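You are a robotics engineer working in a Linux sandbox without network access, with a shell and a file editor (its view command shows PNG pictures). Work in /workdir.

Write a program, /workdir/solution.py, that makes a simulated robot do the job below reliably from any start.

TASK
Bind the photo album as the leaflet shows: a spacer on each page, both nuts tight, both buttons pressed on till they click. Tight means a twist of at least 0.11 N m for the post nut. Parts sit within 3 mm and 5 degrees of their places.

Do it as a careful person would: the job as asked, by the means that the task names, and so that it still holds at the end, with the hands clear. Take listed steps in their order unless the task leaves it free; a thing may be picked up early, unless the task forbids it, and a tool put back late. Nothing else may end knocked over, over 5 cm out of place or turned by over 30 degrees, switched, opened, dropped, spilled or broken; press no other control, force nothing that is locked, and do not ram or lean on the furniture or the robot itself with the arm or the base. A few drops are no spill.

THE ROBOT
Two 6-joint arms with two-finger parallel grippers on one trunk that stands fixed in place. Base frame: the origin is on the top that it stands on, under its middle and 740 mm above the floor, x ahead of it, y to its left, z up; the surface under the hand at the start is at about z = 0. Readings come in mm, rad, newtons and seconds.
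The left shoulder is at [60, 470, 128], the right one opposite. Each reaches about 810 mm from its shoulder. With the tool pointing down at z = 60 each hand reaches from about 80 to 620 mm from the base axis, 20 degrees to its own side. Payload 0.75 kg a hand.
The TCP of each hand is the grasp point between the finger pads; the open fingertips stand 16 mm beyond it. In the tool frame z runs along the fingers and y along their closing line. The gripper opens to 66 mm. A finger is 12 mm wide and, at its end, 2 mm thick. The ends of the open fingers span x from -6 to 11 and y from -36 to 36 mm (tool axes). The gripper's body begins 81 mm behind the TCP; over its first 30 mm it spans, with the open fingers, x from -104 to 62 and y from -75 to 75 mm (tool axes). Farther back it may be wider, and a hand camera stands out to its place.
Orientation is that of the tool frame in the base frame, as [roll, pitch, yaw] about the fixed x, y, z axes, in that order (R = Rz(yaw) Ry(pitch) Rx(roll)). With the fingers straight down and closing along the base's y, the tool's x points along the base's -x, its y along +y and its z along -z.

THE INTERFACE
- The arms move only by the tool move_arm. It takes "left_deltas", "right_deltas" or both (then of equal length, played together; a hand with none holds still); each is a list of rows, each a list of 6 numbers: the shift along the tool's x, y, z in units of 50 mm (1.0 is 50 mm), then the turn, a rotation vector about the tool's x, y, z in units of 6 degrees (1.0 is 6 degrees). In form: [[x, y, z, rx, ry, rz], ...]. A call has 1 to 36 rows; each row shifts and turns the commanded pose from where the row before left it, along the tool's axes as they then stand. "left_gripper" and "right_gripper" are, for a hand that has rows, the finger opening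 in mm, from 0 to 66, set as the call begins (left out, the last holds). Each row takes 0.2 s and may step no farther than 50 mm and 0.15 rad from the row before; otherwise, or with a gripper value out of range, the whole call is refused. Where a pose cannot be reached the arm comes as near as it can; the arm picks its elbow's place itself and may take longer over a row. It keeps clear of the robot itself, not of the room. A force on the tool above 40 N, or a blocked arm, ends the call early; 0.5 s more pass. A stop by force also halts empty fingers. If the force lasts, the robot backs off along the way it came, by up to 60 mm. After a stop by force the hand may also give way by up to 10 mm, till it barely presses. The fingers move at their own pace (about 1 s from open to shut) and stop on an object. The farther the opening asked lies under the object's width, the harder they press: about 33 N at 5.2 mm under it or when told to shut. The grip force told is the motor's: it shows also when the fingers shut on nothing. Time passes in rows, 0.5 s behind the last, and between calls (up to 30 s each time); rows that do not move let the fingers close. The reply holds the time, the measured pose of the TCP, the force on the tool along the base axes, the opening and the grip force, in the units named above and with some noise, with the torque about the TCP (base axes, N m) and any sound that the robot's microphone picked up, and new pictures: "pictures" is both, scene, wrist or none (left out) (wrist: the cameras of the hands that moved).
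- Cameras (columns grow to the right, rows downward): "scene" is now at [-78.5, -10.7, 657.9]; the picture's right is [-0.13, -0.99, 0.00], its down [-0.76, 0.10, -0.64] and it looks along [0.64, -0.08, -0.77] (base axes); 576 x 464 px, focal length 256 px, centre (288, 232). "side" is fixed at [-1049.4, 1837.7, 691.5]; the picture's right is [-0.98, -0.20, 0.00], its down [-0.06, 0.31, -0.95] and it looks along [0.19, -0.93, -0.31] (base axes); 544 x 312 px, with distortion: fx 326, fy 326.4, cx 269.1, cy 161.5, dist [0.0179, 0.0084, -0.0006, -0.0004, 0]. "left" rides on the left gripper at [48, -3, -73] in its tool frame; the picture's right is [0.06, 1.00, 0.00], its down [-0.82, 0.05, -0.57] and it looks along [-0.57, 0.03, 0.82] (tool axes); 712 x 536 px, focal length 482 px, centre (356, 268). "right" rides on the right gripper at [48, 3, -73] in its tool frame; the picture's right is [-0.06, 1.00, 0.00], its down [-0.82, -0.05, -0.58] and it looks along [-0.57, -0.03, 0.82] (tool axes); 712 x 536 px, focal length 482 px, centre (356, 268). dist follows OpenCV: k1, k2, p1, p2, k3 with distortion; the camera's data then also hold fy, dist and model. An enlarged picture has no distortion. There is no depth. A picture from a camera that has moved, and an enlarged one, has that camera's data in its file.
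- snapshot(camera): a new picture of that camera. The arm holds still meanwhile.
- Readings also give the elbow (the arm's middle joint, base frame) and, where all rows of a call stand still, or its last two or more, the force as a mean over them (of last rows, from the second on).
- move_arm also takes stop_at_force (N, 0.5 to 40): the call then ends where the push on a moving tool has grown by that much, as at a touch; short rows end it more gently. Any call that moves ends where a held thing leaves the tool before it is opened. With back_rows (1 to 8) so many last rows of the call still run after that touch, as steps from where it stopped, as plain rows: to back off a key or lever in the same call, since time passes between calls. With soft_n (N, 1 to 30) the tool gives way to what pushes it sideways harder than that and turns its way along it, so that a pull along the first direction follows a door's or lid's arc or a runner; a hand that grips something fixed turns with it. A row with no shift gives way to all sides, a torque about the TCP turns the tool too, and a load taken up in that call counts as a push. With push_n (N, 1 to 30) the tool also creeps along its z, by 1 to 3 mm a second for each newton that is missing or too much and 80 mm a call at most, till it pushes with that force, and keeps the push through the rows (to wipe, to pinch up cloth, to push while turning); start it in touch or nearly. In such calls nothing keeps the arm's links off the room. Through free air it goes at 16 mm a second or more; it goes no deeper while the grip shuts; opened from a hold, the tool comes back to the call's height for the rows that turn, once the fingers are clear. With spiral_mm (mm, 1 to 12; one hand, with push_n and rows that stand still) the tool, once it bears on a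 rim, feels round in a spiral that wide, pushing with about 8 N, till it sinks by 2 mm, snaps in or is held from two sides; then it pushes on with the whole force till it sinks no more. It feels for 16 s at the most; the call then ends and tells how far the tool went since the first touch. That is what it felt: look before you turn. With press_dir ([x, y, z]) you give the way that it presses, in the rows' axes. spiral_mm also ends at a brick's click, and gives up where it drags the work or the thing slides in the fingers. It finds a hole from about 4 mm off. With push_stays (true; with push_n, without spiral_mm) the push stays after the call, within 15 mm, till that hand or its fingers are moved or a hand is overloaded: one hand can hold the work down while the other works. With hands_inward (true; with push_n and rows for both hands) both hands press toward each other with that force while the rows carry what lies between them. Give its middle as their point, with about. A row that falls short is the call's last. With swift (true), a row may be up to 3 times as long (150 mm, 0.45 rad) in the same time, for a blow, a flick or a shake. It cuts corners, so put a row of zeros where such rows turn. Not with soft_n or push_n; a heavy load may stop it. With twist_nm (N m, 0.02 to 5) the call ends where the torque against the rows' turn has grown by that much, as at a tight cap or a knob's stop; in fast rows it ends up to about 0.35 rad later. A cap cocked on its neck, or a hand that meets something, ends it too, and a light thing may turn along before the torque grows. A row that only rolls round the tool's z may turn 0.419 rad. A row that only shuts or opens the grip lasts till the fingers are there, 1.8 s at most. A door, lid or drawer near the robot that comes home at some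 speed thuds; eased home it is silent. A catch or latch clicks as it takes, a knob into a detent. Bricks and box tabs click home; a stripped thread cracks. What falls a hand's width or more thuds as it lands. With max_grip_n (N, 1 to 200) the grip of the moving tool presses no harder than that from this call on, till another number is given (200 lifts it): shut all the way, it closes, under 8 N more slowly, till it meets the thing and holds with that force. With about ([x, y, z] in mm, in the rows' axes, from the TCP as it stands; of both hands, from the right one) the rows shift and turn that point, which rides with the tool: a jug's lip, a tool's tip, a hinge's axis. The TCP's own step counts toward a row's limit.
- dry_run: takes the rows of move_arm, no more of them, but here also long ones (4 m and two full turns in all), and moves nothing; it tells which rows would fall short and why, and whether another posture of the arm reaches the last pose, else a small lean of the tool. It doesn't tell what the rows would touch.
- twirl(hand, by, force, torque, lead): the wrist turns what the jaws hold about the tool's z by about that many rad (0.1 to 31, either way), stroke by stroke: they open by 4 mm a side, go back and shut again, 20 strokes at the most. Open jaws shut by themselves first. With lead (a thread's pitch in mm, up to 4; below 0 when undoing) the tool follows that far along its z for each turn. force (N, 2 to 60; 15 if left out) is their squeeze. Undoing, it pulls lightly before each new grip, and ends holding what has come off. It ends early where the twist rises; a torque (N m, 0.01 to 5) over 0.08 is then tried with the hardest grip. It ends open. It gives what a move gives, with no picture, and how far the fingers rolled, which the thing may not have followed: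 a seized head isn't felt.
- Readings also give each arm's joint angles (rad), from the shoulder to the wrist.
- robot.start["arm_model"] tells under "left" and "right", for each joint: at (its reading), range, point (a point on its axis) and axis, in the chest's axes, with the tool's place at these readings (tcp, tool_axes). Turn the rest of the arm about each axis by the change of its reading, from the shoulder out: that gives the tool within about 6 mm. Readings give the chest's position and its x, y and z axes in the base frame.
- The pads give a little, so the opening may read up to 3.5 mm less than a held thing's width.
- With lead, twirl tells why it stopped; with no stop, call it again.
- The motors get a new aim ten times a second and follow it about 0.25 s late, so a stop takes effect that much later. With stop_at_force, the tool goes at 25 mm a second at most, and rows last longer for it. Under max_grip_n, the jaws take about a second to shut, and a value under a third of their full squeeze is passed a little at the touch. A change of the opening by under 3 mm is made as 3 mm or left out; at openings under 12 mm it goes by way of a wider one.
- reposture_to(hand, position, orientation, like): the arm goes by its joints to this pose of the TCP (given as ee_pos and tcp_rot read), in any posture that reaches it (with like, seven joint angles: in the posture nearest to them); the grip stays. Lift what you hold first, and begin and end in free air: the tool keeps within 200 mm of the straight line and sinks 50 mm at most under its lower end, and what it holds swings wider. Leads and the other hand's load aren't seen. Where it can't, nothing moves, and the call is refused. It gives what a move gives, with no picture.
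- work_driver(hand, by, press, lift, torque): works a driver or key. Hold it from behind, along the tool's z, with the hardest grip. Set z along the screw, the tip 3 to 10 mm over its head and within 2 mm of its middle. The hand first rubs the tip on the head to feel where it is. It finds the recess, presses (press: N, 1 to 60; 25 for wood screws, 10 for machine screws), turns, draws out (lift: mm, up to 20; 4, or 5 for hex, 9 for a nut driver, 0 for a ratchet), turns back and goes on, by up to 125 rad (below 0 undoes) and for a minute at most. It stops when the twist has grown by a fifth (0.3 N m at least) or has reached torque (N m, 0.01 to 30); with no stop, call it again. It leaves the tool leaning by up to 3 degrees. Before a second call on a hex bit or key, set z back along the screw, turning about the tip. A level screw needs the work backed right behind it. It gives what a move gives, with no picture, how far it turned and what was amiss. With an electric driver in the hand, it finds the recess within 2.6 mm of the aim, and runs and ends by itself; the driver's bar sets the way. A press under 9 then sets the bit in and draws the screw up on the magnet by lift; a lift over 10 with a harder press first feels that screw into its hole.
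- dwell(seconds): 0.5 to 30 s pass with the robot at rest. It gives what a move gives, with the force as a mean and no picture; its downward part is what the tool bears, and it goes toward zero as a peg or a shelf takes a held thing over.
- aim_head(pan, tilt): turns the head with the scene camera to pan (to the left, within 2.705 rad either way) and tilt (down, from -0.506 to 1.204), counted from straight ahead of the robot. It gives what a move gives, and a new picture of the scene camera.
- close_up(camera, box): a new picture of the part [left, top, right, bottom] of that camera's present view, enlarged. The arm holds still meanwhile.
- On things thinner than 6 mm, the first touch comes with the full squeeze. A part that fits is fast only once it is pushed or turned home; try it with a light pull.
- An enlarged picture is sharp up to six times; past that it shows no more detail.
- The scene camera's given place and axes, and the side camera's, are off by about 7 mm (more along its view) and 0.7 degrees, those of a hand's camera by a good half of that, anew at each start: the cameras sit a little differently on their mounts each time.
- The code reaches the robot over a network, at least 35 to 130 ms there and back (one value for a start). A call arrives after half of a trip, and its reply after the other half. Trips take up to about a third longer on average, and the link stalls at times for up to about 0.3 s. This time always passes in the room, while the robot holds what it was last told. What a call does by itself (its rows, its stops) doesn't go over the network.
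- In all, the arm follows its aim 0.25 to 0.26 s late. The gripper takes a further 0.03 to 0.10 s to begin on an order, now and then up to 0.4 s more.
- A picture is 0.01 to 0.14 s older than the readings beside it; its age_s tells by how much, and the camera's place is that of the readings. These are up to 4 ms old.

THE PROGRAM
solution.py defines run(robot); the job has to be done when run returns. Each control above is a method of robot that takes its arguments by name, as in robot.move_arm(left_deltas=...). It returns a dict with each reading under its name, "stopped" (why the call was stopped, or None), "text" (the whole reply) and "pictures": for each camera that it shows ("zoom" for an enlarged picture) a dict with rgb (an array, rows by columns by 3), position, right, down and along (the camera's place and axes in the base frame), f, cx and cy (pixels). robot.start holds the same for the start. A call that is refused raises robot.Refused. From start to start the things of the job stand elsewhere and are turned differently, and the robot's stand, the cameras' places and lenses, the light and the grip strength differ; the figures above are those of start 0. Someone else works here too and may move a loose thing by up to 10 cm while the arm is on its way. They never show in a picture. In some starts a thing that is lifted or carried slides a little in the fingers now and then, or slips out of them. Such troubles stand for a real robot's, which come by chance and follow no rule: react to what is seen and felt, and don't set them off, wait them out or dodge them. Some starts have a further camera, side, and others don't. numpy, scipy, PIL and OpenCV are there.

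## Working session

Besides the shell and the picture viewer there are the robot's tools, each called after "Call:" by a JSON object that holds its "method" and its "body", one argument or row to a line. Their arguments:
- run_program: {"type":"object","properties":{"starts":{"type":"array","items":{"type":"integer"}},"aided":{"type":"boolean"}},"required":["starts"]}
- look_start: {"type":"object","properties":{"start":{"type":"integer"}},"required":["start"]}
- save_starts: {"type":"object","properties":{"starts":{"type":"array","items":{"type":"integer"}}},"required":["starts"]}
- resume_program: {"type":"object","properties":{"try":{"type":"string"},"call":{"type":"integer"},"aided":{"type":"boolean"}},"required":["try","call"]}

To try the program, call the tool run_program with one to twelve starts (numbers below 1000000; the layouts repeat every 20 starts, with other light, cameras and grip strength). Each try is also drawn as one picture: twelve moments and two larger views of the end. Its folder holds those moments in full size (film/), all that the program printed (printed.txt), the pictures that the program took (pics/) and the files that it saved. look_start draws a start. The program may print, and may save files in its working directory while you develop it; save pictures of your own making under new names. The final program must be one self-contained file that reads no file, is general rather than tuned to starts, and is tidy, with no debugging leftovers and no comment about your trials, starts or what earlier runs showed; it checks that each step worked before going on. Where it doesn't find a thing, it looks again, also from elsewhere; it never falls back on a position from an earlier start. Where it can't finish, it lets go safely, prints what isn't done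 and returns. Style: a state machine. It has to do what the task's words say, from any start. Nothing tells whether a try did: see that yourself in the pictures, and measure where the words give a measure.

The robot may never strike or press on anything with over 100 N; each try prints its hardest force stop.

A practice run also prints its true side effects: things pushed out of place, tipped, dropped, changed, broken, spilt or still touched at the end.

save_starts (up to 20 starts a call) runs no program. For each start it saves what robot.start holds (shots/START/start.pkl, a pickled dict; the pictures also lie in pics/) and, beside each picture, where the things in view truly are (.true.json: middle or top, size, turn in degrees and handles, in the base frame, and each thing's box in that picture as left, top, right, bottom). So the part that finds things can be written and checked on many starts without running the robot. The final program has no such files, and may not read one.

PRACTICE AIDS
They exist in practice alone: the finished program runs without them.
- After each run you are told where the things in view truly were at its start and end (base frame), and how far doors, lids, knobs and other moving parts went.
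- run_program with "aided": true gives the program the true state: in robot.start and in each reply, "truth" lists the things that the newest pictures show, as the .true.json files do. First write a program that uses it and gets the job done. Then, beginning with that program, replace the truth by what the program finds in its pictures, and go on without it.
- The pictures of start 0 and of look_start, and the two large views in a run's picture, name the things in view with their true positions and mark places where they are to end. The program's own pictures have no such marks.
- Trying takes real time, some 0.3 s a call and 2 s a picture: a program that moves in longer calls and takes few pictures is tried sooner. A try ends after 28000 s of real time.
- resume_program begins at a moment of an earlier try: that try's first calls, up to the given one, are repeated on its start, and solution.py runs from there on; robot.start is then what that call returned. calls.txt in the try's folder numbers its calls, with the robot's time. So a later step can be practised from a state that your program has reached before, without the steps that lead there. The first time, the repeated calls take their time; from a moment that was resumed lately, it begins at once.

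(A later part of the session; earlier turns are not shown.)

```bash
cd /workdir && cat src/40_body* src/20_shapes* src/30_vision*
```

```text
# ---------------------------------------------------------------- what the arm's readings mean

JOINTS = [0, 1, 3, 4, 5, 6]


class Chain:
    """The arm's kinematics as its readings have them."""

    def __init__(self, start, hand):
        model = start['arm_model'][hand]
        chest = pose_of(start['chest position'], nearest_rotation(np.array(start['chest axes'], float).T))
        self.zero, self.limits = np.array(model['at'])[JOINTS], np.array(model['range'])[JOINTS]
        self.points = apply(chest, np.array(model['point'])[JOINTS])
        axes = np.array(model['axis'])[JOINTS] @ chest[:3, :3].T
        self.axes = axes / norm(axes, axis=1)[:, None]
        self.tool = chest @ pose_of(model['tcp'], nearest_rotation(np.array(model['tool_axes']).T))

    def forward(self, angles):
        """The tool's pose, and the points and axes of the joints."""
        pose, points, axes = np.eye(4), [], []
        for point, axis, angle in zip(self.points, self.axes, angles - self.zero):
            points.append(apply(pose, point))
            axes.append(pose[:3, :3] @ axis)
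            rotation = rotation_of(axis * angle)
            pose = pose @ pose_of(point - rotation @ point, rotation)
        return pose @ self.tool, np.array(points), np.array(axes)

    def inverse(self, goal, angles, forward=None):
        """The joint angles, near the given ones, that bring the tool to the goal; None if there are none."""
        for _ in range(40):
            pose, points, axes = (forward or self.forward)(angles)
            jacobian = np.r_[np.cross(axes, pose[:3, 3] - points).T, axes.T]
            error = np.r_[goal[:3, 3] - pose[:3, 3], rotvec_of(goal[:3, :3] @ pose[:3, :3].T)]
            change = np.linalg.lstsq(jacobian, error, rcond=None)[0]
            if abs(change).max() < 1e-6:
                return angles
            angles = angles + change * min(1.0, 0.3 / abs(change).max())
        return None


class Calibration:
    """Where the fingers and the camera truly are at given readings.

    Its numbers are the joints' offsets (6), their sag under weight (4), the error of the camera's
    mount (6) and of the arm's foot (5).
    """
    PRIOR = np.r_[0.03, 0.008, 0.01, 0.05, 0.035, 0.04, [0.003] * 4, [5.0] * 3, [0.005] * 3, 15.0, 15.0, 1.5, 0.004, 0.004]

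    def __init__(self, chain, mount):
        self.chain, self.nominal_mount = chain, mount
        self.numbers = np.zeros(len(self.PRIOR))

    def forward(self, angles):
        pose, points, axes = self.chain.forward(angles)
        levers = np.cross(axes, apply(pose, (0, 0, -120)) - points)[1:5, 2] / (-400, -300, -80, -80)
        errors = self.numbers[:6] + np.r_[0, self.numbers[6:10] * levers, 0]
        foot = self.chain.points[0]
        moved = pose_of(foot) @ step_pose(np.r_[self.numbers[16:21], 0]) @ pose_of(-foot)
        pose, points, axes = self.chain.forward(angles + errors)
        return moved @ pose, points, axes

    def tool(self, angles):
        return self.forward(angles)[0]

    @property
    def mount(self):
        return step_pose(self.numbers[10:16]) @ self.nominal_mount

    def camera(self, angles):
        return self.tool(angles) @ self.mount

    def fit(self, records, album):
        """Fits the numbers to sightings of the back cover, which lies at the pose album; tells each one's misfit."""
        def residuals(scaled):
            self.numbers = scaled * self.PRIOR
            return np.concatenate([scaled] + [weight @ step_between(self.camera(angles) @ seen, album)
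                                              for angles, seen, weight in records])

        result = least_squares(residuals, self.numbers / self.PRIOR, loss='soft_l1', f_scale=3)
        return norm(residuals(result.x)[len(result.x):].reshape(-1, 6), axis=1)


# ---------------------------------------------------------------- the things

COLOURS = {
    'white': (215, 207, 190), 'kraft': (155, 123, 82), 'brass': (208, 170, 76),
    'red': (166, 50, 52), 'orange': (210, 122, 45), 'yellow': (203, 160, 42), 'green': (87, 140, 72),
    'purple': (100, 65, 125), 'teal': (58, 146, 144),
}
PAGE_COLOURS = ('red', 'orange', 'yellow', 'green', 'purple')      # in the leaflet's order
HOLE_X, HOLE_Y = 60.0, 22.0     # the holes and posts, from the middle of a page
STUD_X, STUD_Y = 58.0, -11.0    # the studs, from the middle of the cover
BACK_Z, POST_Z = 22.0, 60.0     # heights of the back cover's face and of the post tips
COVER_Z, STUD_Z = 51.0, 55.5    # heights of the front cover's face on the pile and of its studs
BOARD_Z, RACK_Z = 8.0, 16.5     # heights of the boards and of the racks on them


def edge_row(point, outward, span, white=False, facing=(-1, 1), key=False):
    """One place on an edge.

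    outward leads off the thing's colour (off white, if white), span is half of the stretch that is
    read, and the edge shows while the sine at which it faces the camera lies within facing. Key
    places are those that fix where the thing is along its length.
    """
    return np.r_[point, outward, span * np.cross(outward, UP), white, facing, key]


def rectangle(x, y, z, half_x, half_y, sign=1, pitch=7.0, **kind):
    rows = []
    for side in (1, -1):
        for u in np.linspace(4 - half_x, half_x - 4, int(2 * half_x / pitch)):
            rows.append(edge_row((x + u, y + side * half_y, z), (0, side * sign, 0), 2.5, **kind))
        for v in np.linspace(4 - half_y, half_y - 4, max(3, int(2 * half_y / pitch))):
            rows.append(edge_row((x + side * half_x, y + v, z), (side * sign, 0, 0), 2.0, **kind))
    return rows


def circle(x, y, z, radius, count, sign=1, **kind):
    ways = [np.array([np.cos(a), np.sin(a), 0]) for a in np.arange(count) * 2 * np.pi / count]
    return [edge_row((x, y, z) + radius * way, sign * way, 0.12 * radius, **kind) for way in ways]


class Shape:
    """The edges of a thing and its coloured face.

    The origin is the middle of that face, and shading tells how far its tone may differ at an edge.
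    The edges of a glossy thing are told by hue alone.
    """

    def __init__(self, rows, covers, length, width, height, hole_y=HOLE_Y, shading=0.6, glossy=False):
        rows = np.array(rows)
        self.points, self.outward, self.span = rows[:, 0:3], rows[:, 3:6], rows[:, 6:9]
        self.white, self.facing, self.key = rows[:, 9] > 0, rows[:, 10:12], rows[:, 12] > 0
        self.covers, self.length, self.width, self.height = covers, length, width, height
        self.round, self.shading, self.glossy = length == width, shading, glossy
        self.holes = np.array([(0, 0, -height)] if self.round else [(x, hole_y, -height) for x in (-HOLE_X, HOLE_X)])
        x, y = np.meshgrid(np.arange(-84, 85, 2.0), np.arange(-28, 29, 2.0))
        inner = np.all([covers(x + dx, y + dy) for dx in (-1.5, 1.5) for dy in (-1.5, 1.5)], axis=0)
        self.face = np.c_[x[inner], y[inner], 0 * x[inner]]

    def distance(self, x, y):
        """How far points lie outside the outline."""
        if self.round:
            return np.hypot(x, y) - self.width / 2
        return np.maximum(abs(x) - self.length / 2, abs(y) - self.width / 2)

    def beyond(self, pose, points):
        """How far points lie outside the outline of the thing at that pose."""
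        local = apply(inv(pose), points)
        return self.distance(local[..., 0], local[..., 1])

    def stencil(self, yaw, u, v):
        """Weights on the grid u, v that tell the face, turned by yaw, from what is around it."""
        x, y = u * np.cos(yaw) + v * np.sin(yaw), v * np.cos(yaw) - u * np.sin(yaw)
        face = self.covers(x, y)
        rest = ~face & (self.distance(x, y) < 6)
        weights = face / face.sum() - rest / rest.sum()
        for hole_x, hole_y, _ in self.holes if self.key.any() and not self.round else ():
            from_hole = np.hypot(x - hole_x, y - hole_y)
            hole, rim = from_hole < 3, (from_hole > 4) & (from_hole < 6.5)
            weights += 0.15 * (rim / rim.sum() - hole / hole.sum())
        return weights.astype(np.float32)


def within(x, y, half_x, half_y):
    return (abs(x) <= half_x) & (abs(y) <= half_y)


def punched(half_width, hole_y):
    rows = rectangle(0, 0, 0, 85, half_width, pitch=5, facing=(-1, 0.08))
    for side in (1, -1):
        rows += circle(side * HOLE_X, hole_y, 0, 3.0, 24, sign=-1, facing=(-1, 0.1), key=True)
    return rows


def photos():
    rows = []
    for x in (-54, 0, 54):
        rows += rectangle(x, -6.5, 3, 24, 18.5, pitch=9, white=True)
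        rows += rectangle(x, -6.5, 3, 22.5, 17, pitch=9, sign=-1, white=True)
    return rows


BACK = Shape(rectangle(0, 0, 0, 85, 29, pitch=5), lambda x, y: within(x, y, 85, 29), 170, 58, 4.0, shading=0.3)
PAGE = Shape(punched(29, HOLE_Y) + photos(),
             lambda x, y: within(x, y, 85, 29) & ~within(x, y + 6.5, 78, 18.5), 170, 58, 2.0)
COVER = Shape(punched(29, HOLE_Y) + rectangle(0, -7, 0, 32, 12, pitch=4, white=True),
              lambda x, y: within(x, y, 85, 29) & ~within(x, y + 7, 32, 12), 170, 58, 4.0)
SPACER = Shape(punched(7, 0), lambda x, y: within(x, y, 85, 7), 170, 14, 3.0, hole_y=0.0)
NUT = Shape(circle(0, 0, 0, 9.75, 36) + circle(0, 0, -10, 9.75, 36, facing=(0.2, 1))
            + circle(0, 0, 0, 2.7, 16, sign=-1, key=True),
            lambda x, y: (np.hypot(x, y) <= 10) & (np.hypot(x, y) > 2.7), 20, 20, 13.0)
BUTTON = Shape(circle(0, 0, 0, 12.6, 48, facing=(-1, 0)) + circle(0, 0, -4, 12.55, 48, facing=(0, 0.56))
               + circle(0, 0, -10.3, 9, 32, facing=(0.62, 1)),
               lambda x, y: np.hypot(x, y) <= 13, 26, 26, 10.3, glossy=True)

# ---------------------------------------------------------------- seeing

def tone(rgb):
    """Colours as two logarithmic ratios and a lightly weighted brightness."""
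    log = np.log(np.asarray(rgb, np.float32) + 12)
    return np.stack([log[..., 0] - log[..., 1], log[..., 2] - log[..., 1], 0.35 * log.mean(-1)], -1)


def colour_name(seen):
    """The sheets' colour that a tone is nearest to; the bright ones are told apart by hue alone."""
    hues = {name: tone(COLOURS[name])[:2] for name in PAGE_COLOURS + ('teal',)}
    if norm(seen[:2] - tone(COLOURS['kraft'])[:2]) < 0.27:
        return 'kraft'
    return max(hues, key=lambda name: seen[:2] @ hues[name] / norm(hues[name]))


def camera_pose(picture):
    axes = np.c_[picture['right'], picture['down'], picture['along']]
    return pose_of(picture['position'], nearest_rotation(axes))


class View:
    """A picture with the pose of its camera, its colour cast and the parts that the fingers hide."""

    def __init__(self, picture, pose, cast=np.zeros(3)):
        self.rgb = np.asarray(picture['rgb'], np.float32)
        self.pose, self.cast, self.focal = pose, cast, float(picture['f'])
        self.centre = np.array([picture['cx'], picture['cy']], float) - 0.5
        self.clear = np.ones(self.rgb.shape[:2], np.float32)

    def project(self, points):
        local = apply(inv(self.pose), points)
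        return self.centre + self.focal * local[..., :2] / np.maximum(local[..., 2:], 1.0)

    @staticmethod
    def read(image, pixels):
        grid = np.clip(pixels, -9, 9999).reshape(len(pixels), -1, 2).astype(np.float32)
        values = cv2.remap(image, grid, None, cv2.INTER_LINEAR)
        return values.reshape(pixels.shape[:-1] + image.shape[2:])

    def shows(self, pixels):
        return self.read(self.clear, pixels) > 0.99

    def hide(self, points):
        outline = cv2.convexHull(self.project(points).round().astype(np.int32))
        cv2.fillConvexPoly(self.clear, outline, 0)

    def expected(self, colour):
        return tone(COLOURS[colour]) + self.cast

    def tone_at(self, points):
        """The middling tone at those of the points that show, or None."""
        pixels = self.project(points)
        pixels = pixels[self.shows(pixels)]
        return tone(np.median(self.read(self.rgb, pixels), 0)) if len(pixels) > 5 else None


@dataclass
class Sighting:
    pose: np.ndarray
    support: float = 0.0        # share of the edges in view that were found where they belong
    count: int = 0              # how many these are
    keys: float = 0.0           # that share among the key edges
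    colour: str = None          # the sheets' colour that is nearest to its face's
    information: np.ndarray = None

    def sure(self, support=0.65, count=25):
        return self.support >= support and self.count >= count


def trace_edges(view, shape, pose, ink, radius):
    """Looks across each edge of the shape, radius pixels either way.

    Gives the rows in view, for each the pixel of its edge and the normal there, and which were found.
    """
    points = apply(pose, shape.points)
    outward, span = shape.outward @ pose[:3, :3].T, shape.span @ pose[:3, :3].T
    to_eye = view.pose[:3, 3] - points
    facing = (outward * to_eye).sum(1) / norm(to_eye, axis=1)
    pixels = view.project(points)
    along = view.project(points + span) - pixels
    rows = np.flatnonzero((facing >= shape.facing[:, 0]) & (facing <= shape.facing[:, 1])
                          & view.shows(pixels + along) & view.shows(pixels - along))
    if len(rows) == 0:
        return rows, pixels[rows], pixels[rows], rows > 0
    pixels, along = pixels[rows], along[rows]
    normal = along[:, ::-1] * (-1, 1) / norm(along, axis=1)[:, None]
    normal *= np.sign(((view.project(points[rows] + 0.1 * outward[rows]) - pixels) * normal).sum(1))[:, None]
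    offsets = np.arange(-radius - 3, radius + 3.01, 0.5)
    lines = pixels[:, None] + offsets[:, None] * normal[:, None]
    profile = np.median(view.read(view.rgb, lines[:, :, None] + np.linspace(-1, 1, 7)[:, None] * along[:, None, None]), 2)
    inks = np.where(shape.white[rows, None], view.expected('white'), ink)
    if shape.glossy:
        signal = 300 * profile / (profile.sum(2, keepdims=True) + 10)
        foreign = 0.6 * norm((tone(profile) - inks[:, None])[..., :2], axis=2)
    else:
        signal, foreign = profile ** 2 / 255, norm(tone(profile) - inks[:, None], axis=2)
    slope = norm(gaussian_filter1d(signal, 1.6, axis=1, order=1), axis=2)
    inner, outer = np.roll(foreign, 4, 1), np.roll(foreign, -4, 1)
    visible = view.shows(lines)
    score = slope * np.exp(-(inner / 0.35) ** 2 - 0.5 * (offsets / radius) ** 2) * (outer > inner + 0.02)
    score *= (slope >= np.roll(slope, 1, 1)) & (slope > np.roll(slope, -1, 1))
    score *= np.roll(visible, 5, 1) & np.roll(visible, -5, 1) & (abs(offsets) <= radius)
    each, best = np.arange(len(rows)), score.argmax(1).clip(1, len(offsets) - 2)
    before, peak, after = (slope[each, best + k] for k in (-1, 0, 1))
    offset = offsets[best] - 0.15 + 0.25 * (before - after) / np.minimum(before - 2 * peak + after, -1e-6)
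    found = (score[each, best] > 0.8) & (inner[each, best] < shape.shading)
    return rows, pixels + offset[:, None] * normal, normal, found


def edge_errors(view, pose, points, pixels, normals):
    """Distances in pixels of the projected points from their edges, and their slopes by a step of the pose."""
    to_camera = inv(view.pose) @ pose
    local = apply(to_camera, points)
    depth = np.maximum(local[:, 2:], 1.0)
    errors = ((view.centre + view.focal * local[:, :2] / depth - pixels) * normals).sum(1)
    pull = np.c_[normals, -(normals * local[:, :2] / depth).sum(1)] * view.focal / depth @ to_camera[:3, :3]
    return errors, np.c_[pull, np.cross(points, pull)]


def fit_shape(views, shape, colour, guess, sigma, reach=3.0):
    """Fits the shape's edges to the views, from a guess that is good to about reach mm."""
    pose = guess
    widest = np.clip(reach * views[0].focal / norm(guess[:3, 3] - views[0].pose[:3, 3]), 3, 60)
    for radius in [widest] + [widest * 0.6 ** k for k in range(7) if widest * 0.6 ** k > 3] + [3, 2.5]:
        inks = [(view, view.tone_at(apply(pose, shape.face))) for view in views]
        inks = [(view, ink) for view, ink in inks if ink is not None]
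        traces = [(view, *trace_edges(view, shape, pose, view.expected(colour) if shape.glossy else ink, radius))
                  for view, ink in inks]
        if sum(trace[4].sum() for trace in traces) < 10:
            return Sighting(guess)
        keys = np.concatenate([shape.key[trace[1]] for trace in traces])
        found = np.concatenate([trace[4] for trace in traces])
        for scale in np.maximum(radius / np.array([2, 3, 5, 8, 8]), 0.4):
            parts = [edge_errors(view, pose, shape.points[rows], pixels, normals) for view, rows, pixels, normals, _ in traces]
            errors, slopes = (np.concatenate(part) for part in zip(*parts))
            weights = found * (1 + keys) / (scale ** 2 + errors ** 2)
            information = slopes.T @ (slopes * weights[:, None])
            pull = slopes.T @ (weights * errors) + step_between(guess, pose) / sigma ** 2
            pose = pose @ step_pose(-np.linalg.solve(information + np.diag(sigma ** -2), pull))
    good = found & (abs(errors) < (1.2 if len(views) == 1 else 1.8))
    return Sighting(pose, good.mean(), good.sum(), good[keys].mean() if keys.any() else 1.0,
                    colour_name(np.mean([ink - view.cast for view, ink in inks], 0)), information)


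def best_fit(views, shape, colour, guesses, sigma, reach):
    """The best of the fits from several guesses."""
    best = Sighting(np.eye(4))
    for guess in guesses:
        best = max(best, fit_shape(views, shape, colour, guess, sigma, reach), key=lambda fit: fit.support * fit.count)
        if best.sure(0.9):
            break
    return best


def propose(views, shape, colour, low, high, z, yaws, most=1, least=0.1, ignored=()):
    """Poses at height z, between the corners low and high, where the thing's colour has its outline.

    least is the lowest score that counts; ignored lists shapes with their poses, on which nothing is sought.
    """
    cell = 1.0 if shape.round else 1.5
    reach = int((np.hypot(shape.length, shape.width) / 2 + 6) / cell)
    xs, ys = (np.arange(low[i] - reach * cell, high[i] + reach * cell, cell) for i in (0, 1))
    grid = np.stack(np.meshgrid(xs, ys, [z], indexing='ij'), -1)[:, :, 0]
    likeness, seen = np.zeros(grid.shape[:2], np.float32), np.zeros(grid.shape[:2], bool)
    for view in views:
        pixels = view.project(grid)
        blur = max(0.3, 0.5 * cell * view.focal / norm(view.pose[:3, 3] - grid.mean((0, 1))))
        shows = view.shows(pixels)
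        tones = tone(view.read(cv2.GaussianBlur(view.rgb, (0, 0), blur), pixels)[shows])
        foreign = norm(tones - view.expected(colour), axis=1) / (0.2 if colour in ('kraft', 'white') else 0.4)
        likeness[shows] = np.maximum(likeness[shows], np.exp(-foreign ** 2))
        seen |= shows
    likeness[~seen] = 0.2
    for other, pose in ignored:
        likeness[other.beyond(pose, grid) < 5] = 0
    u, v = cell * np.mgrid[-reach:reach + 1, -reach:reach + 1]
    scores = [cv2.filter2D(likeness, -1, shape.stencil(yaw, u, v))[reach:-reach, reach:-reach] for yaw in yaws]
    best, which = np.max(scores, 0), np.argmax(scores, 0)
    grid, proposals = grid[reach:-reach, reach:-reach], []
    while len(proposals) < most and best.max() > least:
        at = np.unravel_index(best.argmax(), best.shape)
        proposals.append(level(grid[at], yaws[which[at]]))
        best[shape.beyond(proposals[-1], grid) < 8] = 0
    return proposals


def clutter(view, points):
    """For each row of points on a surface, how much its tones differ from the commonest one."""
    pixels = view.project(points)
    tones, shows = tone(view.read(cv2.GaussianBlur(view.rgb, (0, 0), 1.0), pixels)), view.shows(pixels)
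    if not shows.any():
        return np.ones(len(points))
    return np.sqrt(np.where(shows, ((tones - np.median(tones[shows], 0)) ** 2).sum(-1), 0.1).mean(1))
```

```bash
cd /workdir && cat dev/wrap.py dev/build.sh dev/r1.py dev/ed.py dev/lib.py; ls runs | tail -20; ls dev
```

```text
# ---- development wrapper
import pickle as _pk, traceback as _tb, time as _time
np.set_printoptions(precision=2,suppress=True,linewidth=220)
_LOG=open('dbg.txt','w'); _CALLS=[]
def D(*a): print('[%d]'%len(_CALLS),*[round(x,2) if isinstance(x,(float,np.floating)) else x for x in a],file=_LOG,flush=True)
def fmt(s): return np.r_[s[:3],np.degrees(s[3:])]
class _Spy:
    def __init__(s,r): s._r=r; s.start=r.start; s.Refused=r.Refused; s.last=r.start
    def __getattr__(s,n):
        f=getattr(s._r,n)
        def g(**k):
            r=f(**k); s.last=r
            _CALLS.append((n,k,{a:b for a,b in r.items() if a!='pictures'}))
            odd={a:b for a,b in r.items() if not a.startswith(('left','right','chest','head')) and a not in('clock','text','pictures','truth') and b is not None}
            if odd: D('  reply',n,odd)
            return r
        return g
_run=run
def run(robot):
    try: _run(_Spy(robot))
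    except Exception: D(_tb.format_exc()); print(_tb.format_exc()[-700:])
    finally: _pk.dump(_CALLS,open('calls.pkl','wb'))
#!/bin/sh
# dev/build.sh [final]
cd /workdir
if [ "$1" = final ]; then cat src/[1-7]*.py | grep -v '  #D$' > solution.py; else cat src/[1-7]*.py dev/wrap.py > solution.py; fi
python3 -m py_compile solution.py && wc -l solution.py
from lib import *
np.set_printoptions(precision=1,suppress=True,linewidth=220)
def trace(run,s,hand):
    C=pickle.load(open('runs/%s_start%d/calls.pkl'%(run,s),'rb'))
    st=pickle.load(open('shots/%d/start.pkl'%(s if s<36 else s%20),'rb')); ch=Chain(st,hand)
    rp=lambda r: pose_of(r[hand+'_ee_pos'],Rotation.from_euler('xyz',r[hand+'_tcp_rot']).as_matrix())
    cmd=None; out=[]
    for i,(n,k,r) in enumerate(C):
        if hand+'_ee_pos' not in r: continue
        if cmd is None: cmd=rp(st)
        rows=k.get(hand+'_deltas') if n=='move_arm' else None
        if rows is None: continue
        for row in rows: cmd=cmd@step_pose(np.array(row)*ROW_UNITS)
        if 'commanded pose is now the measured' in r['text']: cmd=rp(r)
        q0=np.array(r[hand+'_joint angles'])[JOINTS]; q=ch.inverse(rp(r),q0); qc=ch.inverse(cmd,q0)
        out.append(dict(i=i+1,k=k,r=r,q=q,qc=qc,cmd=cmd,pose=rp(r),rows=len(rows)))
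    return out
if __name__=='__main__':
    run,s,hand,a,b=sys.argv[1],int(sys.argv[2]),sys.argv[3],int(sys.argv[4]),int(sys.argv[5]); T=trace(run,s,hand)
    for p,t in zip(T,T[1:]):
        if a<=t['i']<=b and t['qc'] is not None and p['qc'] is not None:
            print(t['i'],'%2d'%t['rows'],'dcmd',1e3*(t['qc']-p['qc']),'dq',1e3*(t['q']-p['q']),'lag',1e3*(t['qc']-t['q']),'pos',t['pose'][:3,3],'F',np.array(t['r'][hand+'_wrist_force']))
def sub(f,*pairs):
    f='/workdir/src/'+f; s=open(f).read()
    for a,b in zip(pairs[::2],pairs[1::2]):
        assert s.count(a)==1,(s.count(a),a)
        s=s.replace(a,b)
    open(f,'w').write(s)
import glob,os,sys
_d=os.path.dirname(os.path.abspath(__file__))
for _f in sorted(glob.glob(_d+'/../src/[1-8]*.py')): exec(compile(open(_f).read(),_f,'exec'))
from ds import load,dataset,pickle,json
def draw(view,shape,pose,im=None,col=(0,255,0),k=1):
    if im is None:
        im=view.rgb[...,::-1].astype('u1').copy(); im[view.clear<.5]=im[view.clear<.5]//2+np.array([60,0,0],'u1')
        if k!=1: im=cv2.resize(im,None,fx=k,fy=k,interpolation=cv2.INTER_CUBIC)
    for u in (view.project(apply(pose,shape.points))+.5)*k-.5:
        if abs(u).max()<9000: cv2.circle(im,(int(u[0]*16),int(u[1]*16)),16,col,-1,cv2.LINE_AA,4)
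    return im
def tile(ims,cols,w=None,out='v/a.png'):
    if w: ims=[cv2.resize(i,(w,int(w*ims[0].shape[0]/ims[0].shape[1])),interpolation=cv2.INTER_AREA) for i in ims]
    ims=list(ims)
    while len(ims)%cols: ims.append(0*ims[0])
    cv2.imwrite(out,np.vstack([np.hstack(ims[i:i+cols]) for i in range(0,len(ims),cols)]))
def fmt(s): return np.r_[s[:3],np.degrees(s[3:])]
016_start18
017_start18
018_start18
019_start18
020_start18
021_start11
021_start13
021_start15
021_start17
021_start3
021_start8
022_start18
023_start0
023_start101
023_start106
023_start11
023_start15
023_start17
023_start3
023_start8
base.py
build.sh
c1.py
c2.py
c3.py
carve.py
ds.py
e1.py
e2.py
e3.py
e4.py
e5.py
e6.py
e7.py
ed.py
flakes.py
g1.py
g2.py
g3.py
g4.py
h1.py
h2.py
j1.py
j2.py
k1.py
k2.py
k3.py
k4.py
k5.py
k6.py
k7.py
k8.py
lib.py
m1.py
m2.py
m3.py
m4.py
mkres.py
mont.py
n1.py
n10.py
n2.py
n3.py
n4.py
n5.py
n6.py
n7.py
n8.py
n9.py
old_vision.py
p1.py
p2.py
q1.py
r1.py
replay.py
s1.py
t1.py
t2.py
t3.py
t4.py
wrap.py
```

```bash
cd /workdir && grep -v "reply" runs/023_start11/dbg.txt | sed -n 20,140p | cut -c1-200
```

```text
[21] left back 0.96 78 [-0.29 -0.11 -0.09 -0.03  0.02  0.01]
[22] left back 0.98 88 [ 0.15 -0.11 -0.02  0.06  0.04 -0.02]
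[22] calib [1.25 2.41 1.54 1.78 3.63 2.02 1.92 2.74 1.62] [-1.63 -0.24  0.26  1.92  1.29  0.56] [-9.51  2.75  0.61] [ 0.01 -0.01  0.04]
[22] posts 0.09 0.56
[22] == SURVEY the red page clock 81.1
[45] == LOCATE the red page clock 137.6
[47] examine the red page [ 353.  -284.    18.5] -> 0.98 202 0.96 red [ 351.98 -283.77   18.81] 0.03 -90.83
[47] == PICK the red page clock 146.8
[53] down [-0.13  0.1  -0.29] False
[54] shut 57.4 12.4 [-0.09  0.52 -0.59]
[56] == THREAD the red page clock 157.4
[58] held 0.95 177 0.92 [-0.08 -0.16  0.31 -0.02  0.15  0.25] 57.3 12.2
[62]   above [ 0.51 -0.39  1.29  0.68 -0.39  1.45]
[63]   push [-0.7  -0.82 -3.83 -0.67 -0.82 -3.35] [-1.1, -0.8, 1.1]
[64] held 0.94 176 0.88 [-0.05 -0.03 -0.03  0.18 -0.03  0.01] 57.3 12.5
[64]   holes [-0.47 -0.01 -3.79 -0.4  -0.   -3.6 ]
[64] == LOWER the red page clock 167.0
[66] lowered [ 0.81  1.18 20.69] True
[69] == CHECK the red page clock 172.3
[70] seat 0.94 196 0.85 red [ 0.59  0.52  0.16 -0.44  0.1   0.23]
[70] == LOCATE the spacer on the red page clock 173.5
[73] examine the spacer on the red page [396.5 401.5  19.5] -> 0.98 96 1.0 kraft [396.61 400.5   19.95] 0.34 0.13
[73] == PICK the spacer on the red page clock 183.7
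[79] down [ 0.4   1.42 -0.65] False
[80] shut 13.4 13.8 [ 0.83  1.64 -0.87]
[82] == THREAD the spacer on the red page clock 194.2
[84] held 0.91 67 0.77 [ 0.16  0.99  0.53  0.2  -0.71 -0.53] 13.4 13.7
[87]   above [-0.4   0.07  1.83 -0.54  0.09  3.97]
[88]   push [0.1  1.05 1.35 0.19 1.07 2.88] [2.8, -3.0, -1.2]
[89]   push [ 0.4  -0.    1.6   0.74  0.02  3.71] [4.4, -6.0, 0.8]
[90]   push [ 0.96 -0.75  0.61  1.34 -0.71  3.33] [5.8, -7.3, 1.5]
[91]   push [ 1.02 -0.6  -0.54  1.69 -0.54  2.65] [4.5, -7.6, 4.0]
[92]   push [ 0.8  -0.76 -3.15  1.38 -0.7   0.41] [4.6, -6.5, 2.0]
[93] held 0.89 66 0.77 [ 0.71  0.4  -0.09 -0.18  0.36  0.4 ] 13.3 13.5
[93]   holes [ 0.69 -1.45 -3.14  2.12 -1.38 -0.34]
[93] STALL
[96] held 0.92 68 0.81 [-0.77 -0.05  0.41  0.76 -0.6  -0.04] 13.3 12.6
[100]   above [-0.4  -0.09 -4.   -0.63 -0.06 -1.09]
[101]   push [-0.17 -0.51 -5.74 -0.37 -0.47 -2.59] [7.5, -10.0, 1.1]
[102]   push [-0.38 -0.19 -5.72 -0.59 -0.15 -2.81] [3.0, -3.1, 0.4]
[103]   push [ 0.4  -1.03 -6.1  -0.01 -0.98 -2.58] [5.3, -6.4, 2.4]
[104]   push [ 0.2  -0.94 -9.1  -0.18 -0.89 -5.58] [4.7, -7.8, 1.4]
[105] held 0.89 66 0.78 [-0.31  0.04  0.15 -1.72  0.22  0.04] 13.3 12.1
[105]   holes [ 0.09 -0.51 -8.93 -0.2  -0.48 -5.87]
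[105] == LOWER the spacer on the red page clock 219.2
[110] lowered [-0.3  -0.21  0.02] False
[113] == CHECK the spacer on the red page clock 227.6
[114] seat 0.97 95 0.96 kraft [ 0.03 -0.54  0.34  0.49  0.12  0.18]
[114] == LOCATE the orange page clock 229.0
[116] examine the orange page [263.  230.5  18.5] -> 0.98 202 1.0 orange [262.78 231.15  19.37] 0.18 -89.82
[116] == PICK the orange page clock 237.8
[122] down [-0.   -0.87 -0.35] False
[123] shut 57.4 14.9 [-0.39 -0.15 -0.95]
[125] == THREAD the orange page clock 248.5
[127] held 0.98 157 1.0 [-0.05 -0.16  0.28 -0.04 -0.52  0.34] 57.4 15.2
[132]   above [0.34 0.13 0.65 0.81 0.15 2.49]
[133]   push [ 0.74 -0.39  0.25  0.63 -0.37  2.36] [5.4, -8.1, 0.4]
[134]   push [ 0.63 -0.19 -2.85  0.56 -0.17 -0.74] [5.0, -7.6, 1.4]
[135]   push [-0.1  -0.13 -5.7  -0.13 -0.11 -3.36] [3.7, -6.2, -0.1]
[136] held 0.98 157 0.92 [ 0.   -0.   -0.01  0.01  0.02 -0.  ] 57.4 15.0
[136]   holes [-0.75  0.27 -5.8  -0.79  0.29 -3.74]
[136] == LOWER the orange page clock 260.7
[138] lowered [ 1.12 -0.86 16.45] True
[141] == CHECK the orange page clock 266.0
[142] seat 0.93 192 1.0 orange [-0.12  0.16 -0.08 -0.18 -0.01  0.17]
[142] == LOCATE the spacer on the orange page clock 267.3
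[144] examine the spacer on the orange page [396.5 371.5  19.5] -> 0.97 95 1.0 kraft [396.73 370.64  20.13] 0.3 0.22
[144] == PICK the spacer on the orange page clock 276.9
[150] down [ 0.53  0.03 -0.84] False
[151] shut 13.4 14.3 [-0.15  0.79 -2.12]
[153] == THREAD the spacer on the orange page clock 287.8
[155] held 0.97 69 0.92 [-0.38  0.43  0.6   0.24 -1.27 -0.27] 13.4 14.2
[158]   above [ 0.42  0.2   1.51 -0.21  0.2   3.35]
[159]   push [ 0.59 -0.02 -0.43  0.48 -0.    1.63] [2.1, -3.1, 1.1]
[160]   push [ 0.69 -0.91 -2.59  0.63 -0.88  0.3 ] [4.6, -5.5, 1.9]
[161]   push [-0.18 -0.11 -7.73 -0.18 -0.08 -5.2 ] [3.9, -7.5, 1.7]
[162] held 0.9 65 0.77 [ 0.15  0.01  0.11 -0.86  0.21  0.02] 13.4 14.0
[162]   holes [-0.24 -0.05 -7.61 -0.2  -0.03 -5.51]
[162] == LOWER the spacer on the orange page clock 299.4
[164] lowered [ 0.61 -1.3  12.88] True
[167] == CHECK the spacer on the orange page clock 304.6
[168] seat 0.98 96 0.96 kraft [-0.45  0.5  -0.06  0.54  0.07  0.07]
[168] == LOCATE the yellow page clock 305.8
[170] examine the yellow page [443.  230.5  18.5] -> 0.98 201 1.0 yellow [442.37 231.58  19.19] 0.33 -89.8
[170] == PICK the yellow page clock 314.8
[176] down [-1.86 -0.54 -2.27] False
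[177] shut 57.4 12.6 [-1.42 -0.86 -2.38]
[179] == THREAD the yellow page clock 325.6
[181] held 0.94 150 0.96 [ 0.57 -0.52  0.47 -0.35 -0.51  0.95] 57.4 13.2
[184]   above [-0.17 -0.49  2.47 -0.11 -0.48  3.04]
[185]   push [ 0.51 -0.72  0.21  0.37 -0.72  1.04] [3.6, -4.4, 2.1]
[186]   push [ 1.03 -0.72 -1.67  0.92 -0.72 -0.72] [2.6, -4.2, 3.1]
[187]   push [ 0.82 -0.52 -4.47  0.75 -0.52 -3.52] [2.9, -4.2, 2.2]
[188] held 0.93 136 0.61 [-0.06 -0.05  1.4  -0.3  -1.55 -0.07] 57.4 12.7
[188]   holes [ 0.73 -0.37 -5.1   0.51 -0.3  -0.91]
[188] STALL
[191] held 0.97 134 0.93 [-0.05 -0.08  1.66 -0.35 -1.86 -0.08] 57.4 13.2
[192] held 0.96 132 0.93 [ 0.01 -0.01 -0.01  0.01 -0.01 -0.  ] 57.4 12.4
[195]   above [ 0.94 -1.2   0.46  0.8  -1.2   0.59]
[196]   push [ 1.59 -1.12 -0.1   1.21 -1.13  0.05] [4.8, -8.6, 6.2]
[197] held 0.99 135 1.0 [-0.02  0.01  0.1  -0.01 -0.1  -0.  ] 57.4 12.9
[197]   holes [ 1.6  -1.06 -0.17  1.43 -1.06  0.17]
[197] STALL
[200] held 0.97 140 0.93 [-0.06  0.    1.07 -0.14 -1.15  0.  ] 57.4 12.7
[204]   above [ 1.19  0.28 -0.35  1.7   0.34  2.96]
[205]   push [-0.66 -0.83 -0.94 -0.05 -0.74  3.2 ] [4.9, -7.4, 0.8]
[206]   push [ 0.27 -1.35 -2.86  0.9  -1.25  1.76] [6.5, -9.2, 1.2]
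[207]   push [-0.54 -0.56 -7.28 -0.42 -0.48 -2.89] [3.4, -6.7, 0.4]
[208]   push [ 1.06 -0.58 -7.92  0.9  -0.49 -3.25] [4.8, -8.3, 1.8]
[209] held 0.99 141 1.0 [-0.03 -0.02  0.59 -0.1  -0.62 -0.03] 57.4 12.8
[209]   holes [ 1.07 -0.6  -8.12  0.83 -0.46 -2.15]
[209] == LOWER the yellow page clock 357.8
[213] lowered [ 0.43 -0.76  1.95] False
[215] == CHECK the yellow page clock 363.7
[216] seat 0.94 196 0.96 yellow [ 1.02  0.04 -0.22 -0.38  0.02 -0.13]
[216] == LOCATE the spacer on the yellow page clock 365.3
[218] examine the spacer on the yellow page [398.  341.5  19.5] -> 0.98 96 1.0 kraft [396.94 340.85  20.29] 0.11 0.22
[218] == PICK the spacer on the yellow page clock 374.9
[224] down [ 0.51  0.75 -1.37] False
[225] shut 13.4 14.4 [ 0.36  0.04 -2.18]
[227] == THREAD the spacer on the yellow page clock 385.4
```

```bash
cd /workdir && for s in 0 3 8 11 15 17 101 106; do echo "--- $s"; cat runs/023_start$s/printed.txt | cut -c1-150 | tail -30; tail -1 runs/023_start$s/calls.txt; done
```

```text
--- 0
the orange page, thread: stopped in row 7 (left hand): the held thing left the tool; the commanded pose is now the measured one
the purple page, pick: stopped in row 6 (left hand): the held thing left the tool; the commanded pose is now the measured one
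the purple page, thread: it does not go on
the purple page, thread: a place is out of the reach of the left hand
the purple page, thread: it does not go on
the spacer on the purple page, thread: it does not go on
the spacer on the purple page, thread: it does not go on
the spacer on the purple page, thread: row 1 steps farther than a row can; nothing moved
the spacer on the purple page, thread: row 1 steps farther than a row can; nothing moved
the spacer on the purple page, thread: row 1 steps farther than a row can; nothing moved
the spacer on the purple page, set_down: a place is out of the reach of the left hand
the spacer on the purple page, locate: a place is out of the reach of the left hand
the spacer on the purple page, locate: a place is out of the reach of the left hand
the spacer on the purple page, check: stopped in row 12 (left hand): the force on the tool passed its limit at 54 N (the readings are from after the s
Not done: the spacer on the purple page, the front cover, the left nut, the right nut, the red button, the yellow button.
989 1294.2 s move_arm
--- 3
the green page, thread: it does not go on
the front cover, thread: it does not go on
the front cover, pick: the fingers have not taken it
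the front cover, thread: it does not go on
the front cover, pick: the fingers have not taken it
the front cover, pick: the fingers have not taken it
the front cover, pick: the fingers have not taken it
the front cover, pick: the fingers have not taken it
the front cover, pick: the fingers have not taken it
the front cover, pick: the fingers have not taken it
Not done: the front cover, the left nut, the right nut, the red button, the yellow button.
836 1051.2 s move_arm
--- 8
the purple page, thread: it does not go on
the spacer on the purple page, thread: it does not go on
the spacer on the purple page, thread: it does not go on
the spacer on the purple page, thread: it does not go on
Not done: the spacer on the purple page, the front cover, the left nut, the right nut, the red button, the yellow button.
849 1116.7 s move_arm
--- 11
the purple page, thread: it does not go on
the purple page, thread: stopped in row 1 (left hand): the held thing left the tool; the commanded pose is now the measured one
the left nut, run_down: the fingers do not come down beside it
the left nut, run_down: the fingers do not come down beside it
the left nut, run_down: the fingers do not come down beside it
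the left nut, run_down: the fingers do not come down beside it
the left nut, run_down: the fingers do not come down beside it
Not done: the left nut, the right nut, the red button, the yellow button.
890 1197.5 s move_arm
--- 15
the green page, pick: stopped in row 3 (right hand): the held thing left the tool; the commanded pose is now the measured one
the right nut, pick: the fingers have not taken it
the right nut, tighten: the fingers do not come down beside it
the right nut, run_down: the fingers do not come down beside it
the right nut, run_down: the fingers do not come down beside it
the right nut, run_down: the fingers do not come down beside it
the right nut, run_down: the fingers do not come down beside it
Not done: the right nut, the red button, the yellow button.
871 1326.8 s move_arm
--- 17
Not done: the red page, the spacer on the red page, the orange page, the spacer on the orange page, the yellow page, the spacer on the yellow page, th
132 343.3 s move_arm
--- 101
the spacer on the orange page, pick: stopped in row 4 (left hand): the held thing left the tool; the commanded pose is now the measured one
the spacer on the purple page, pick: stopped in row 5 (right hand): the held thing left the tool; the commanded pose is now the measured one
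the front cover, thread: it does not go on
the left nut, run_down: the fingers have not taken it
the left nut, thread: it is not seen in the fingers
the left nut, run_down: the fingers do not come down beside it
the left nut, run_down: the fingers do not come down beside it
the left nut, thread: it is not seen in the fingers
the left nut, run_down: the fingers have not taken it
the left nut, locate: a place is out of the reach of the left hand
the left nut, pick: a place is out of the reach of the left hand
Not done: the left nut, the right nut, the red button, the yellow button.
962 1455.4 s move_arm
--- 106
the green page, pick: stopped in row 3 (right hand): the held thing left the tool; the commanded pose is now the measured one
the left nut, pick: out of reach
the left nut, pick: out of reach
the left nut, pick: a place is out of the reach of the left hand
the left nut, pick: a place is out of the reach of the left hand
the left nut, pick: a place is out of the reach of the left hand
the left nut, pick: out of reach
the left nut, pick: a place is out of the reach of the left hand
the left nut, pick: a place is out of the reach of the left hand
the left nut, pick: out of reach
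Not done: the left nut, the right nut, the red button, the yellow button.
488 804.5 s move_arm
```

```bash
cd /workdir && export OMP_NUM_THREADS=1 && PYTHONPATH=dev python3 dev/r1.py 023 11 left 83 112 | cut -c1-230; echo; PYTHONPATH=dev python3 dev/r1.py 023 11 left 180 214 | cut -c1-230
```

```text
Traceback (most recent call last):
  File "/workdir/dev/r1.py", line 1, in <module>
    from lib import *
  File "/workdir/dev/lib.py", line 3, in <module>
    for _f in sorted(glob.glob(_d+'/../src/[1-8]*.py')): exec(compile(open(_f).read(),_f,'exec'))
                                                         ~~~~^^^^^^^^^^^^^^^^^^^^^^^^^^^^^^^^^^^^
  File "/workdir/dev/../src/10_geom.py", line 9, in <module>
    import cv2
ModuleNotFoundError: No module named 'cv2'
Traceback (most recent call last):
  File "/workdir/dev/r1.py", line 1, in <module>
    from lib import *
  File "/workdir/dev/lib.py", line 3, in <module>
    for _f in sorted(glob.glob(_d+'/../src/[1-8]*.py')): exec(compile(open(_f).read(),_f,'exec'))
                                                         ~~~~^^^^^^^^^^^^^^^^^^^^^^^^^^^^^^^^^^^^
  File "/workdir/dev/../src/10_geom.py", line 9, in <module>
    import cv2
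ModuleNotFoundError: No module named 'cv2'
```

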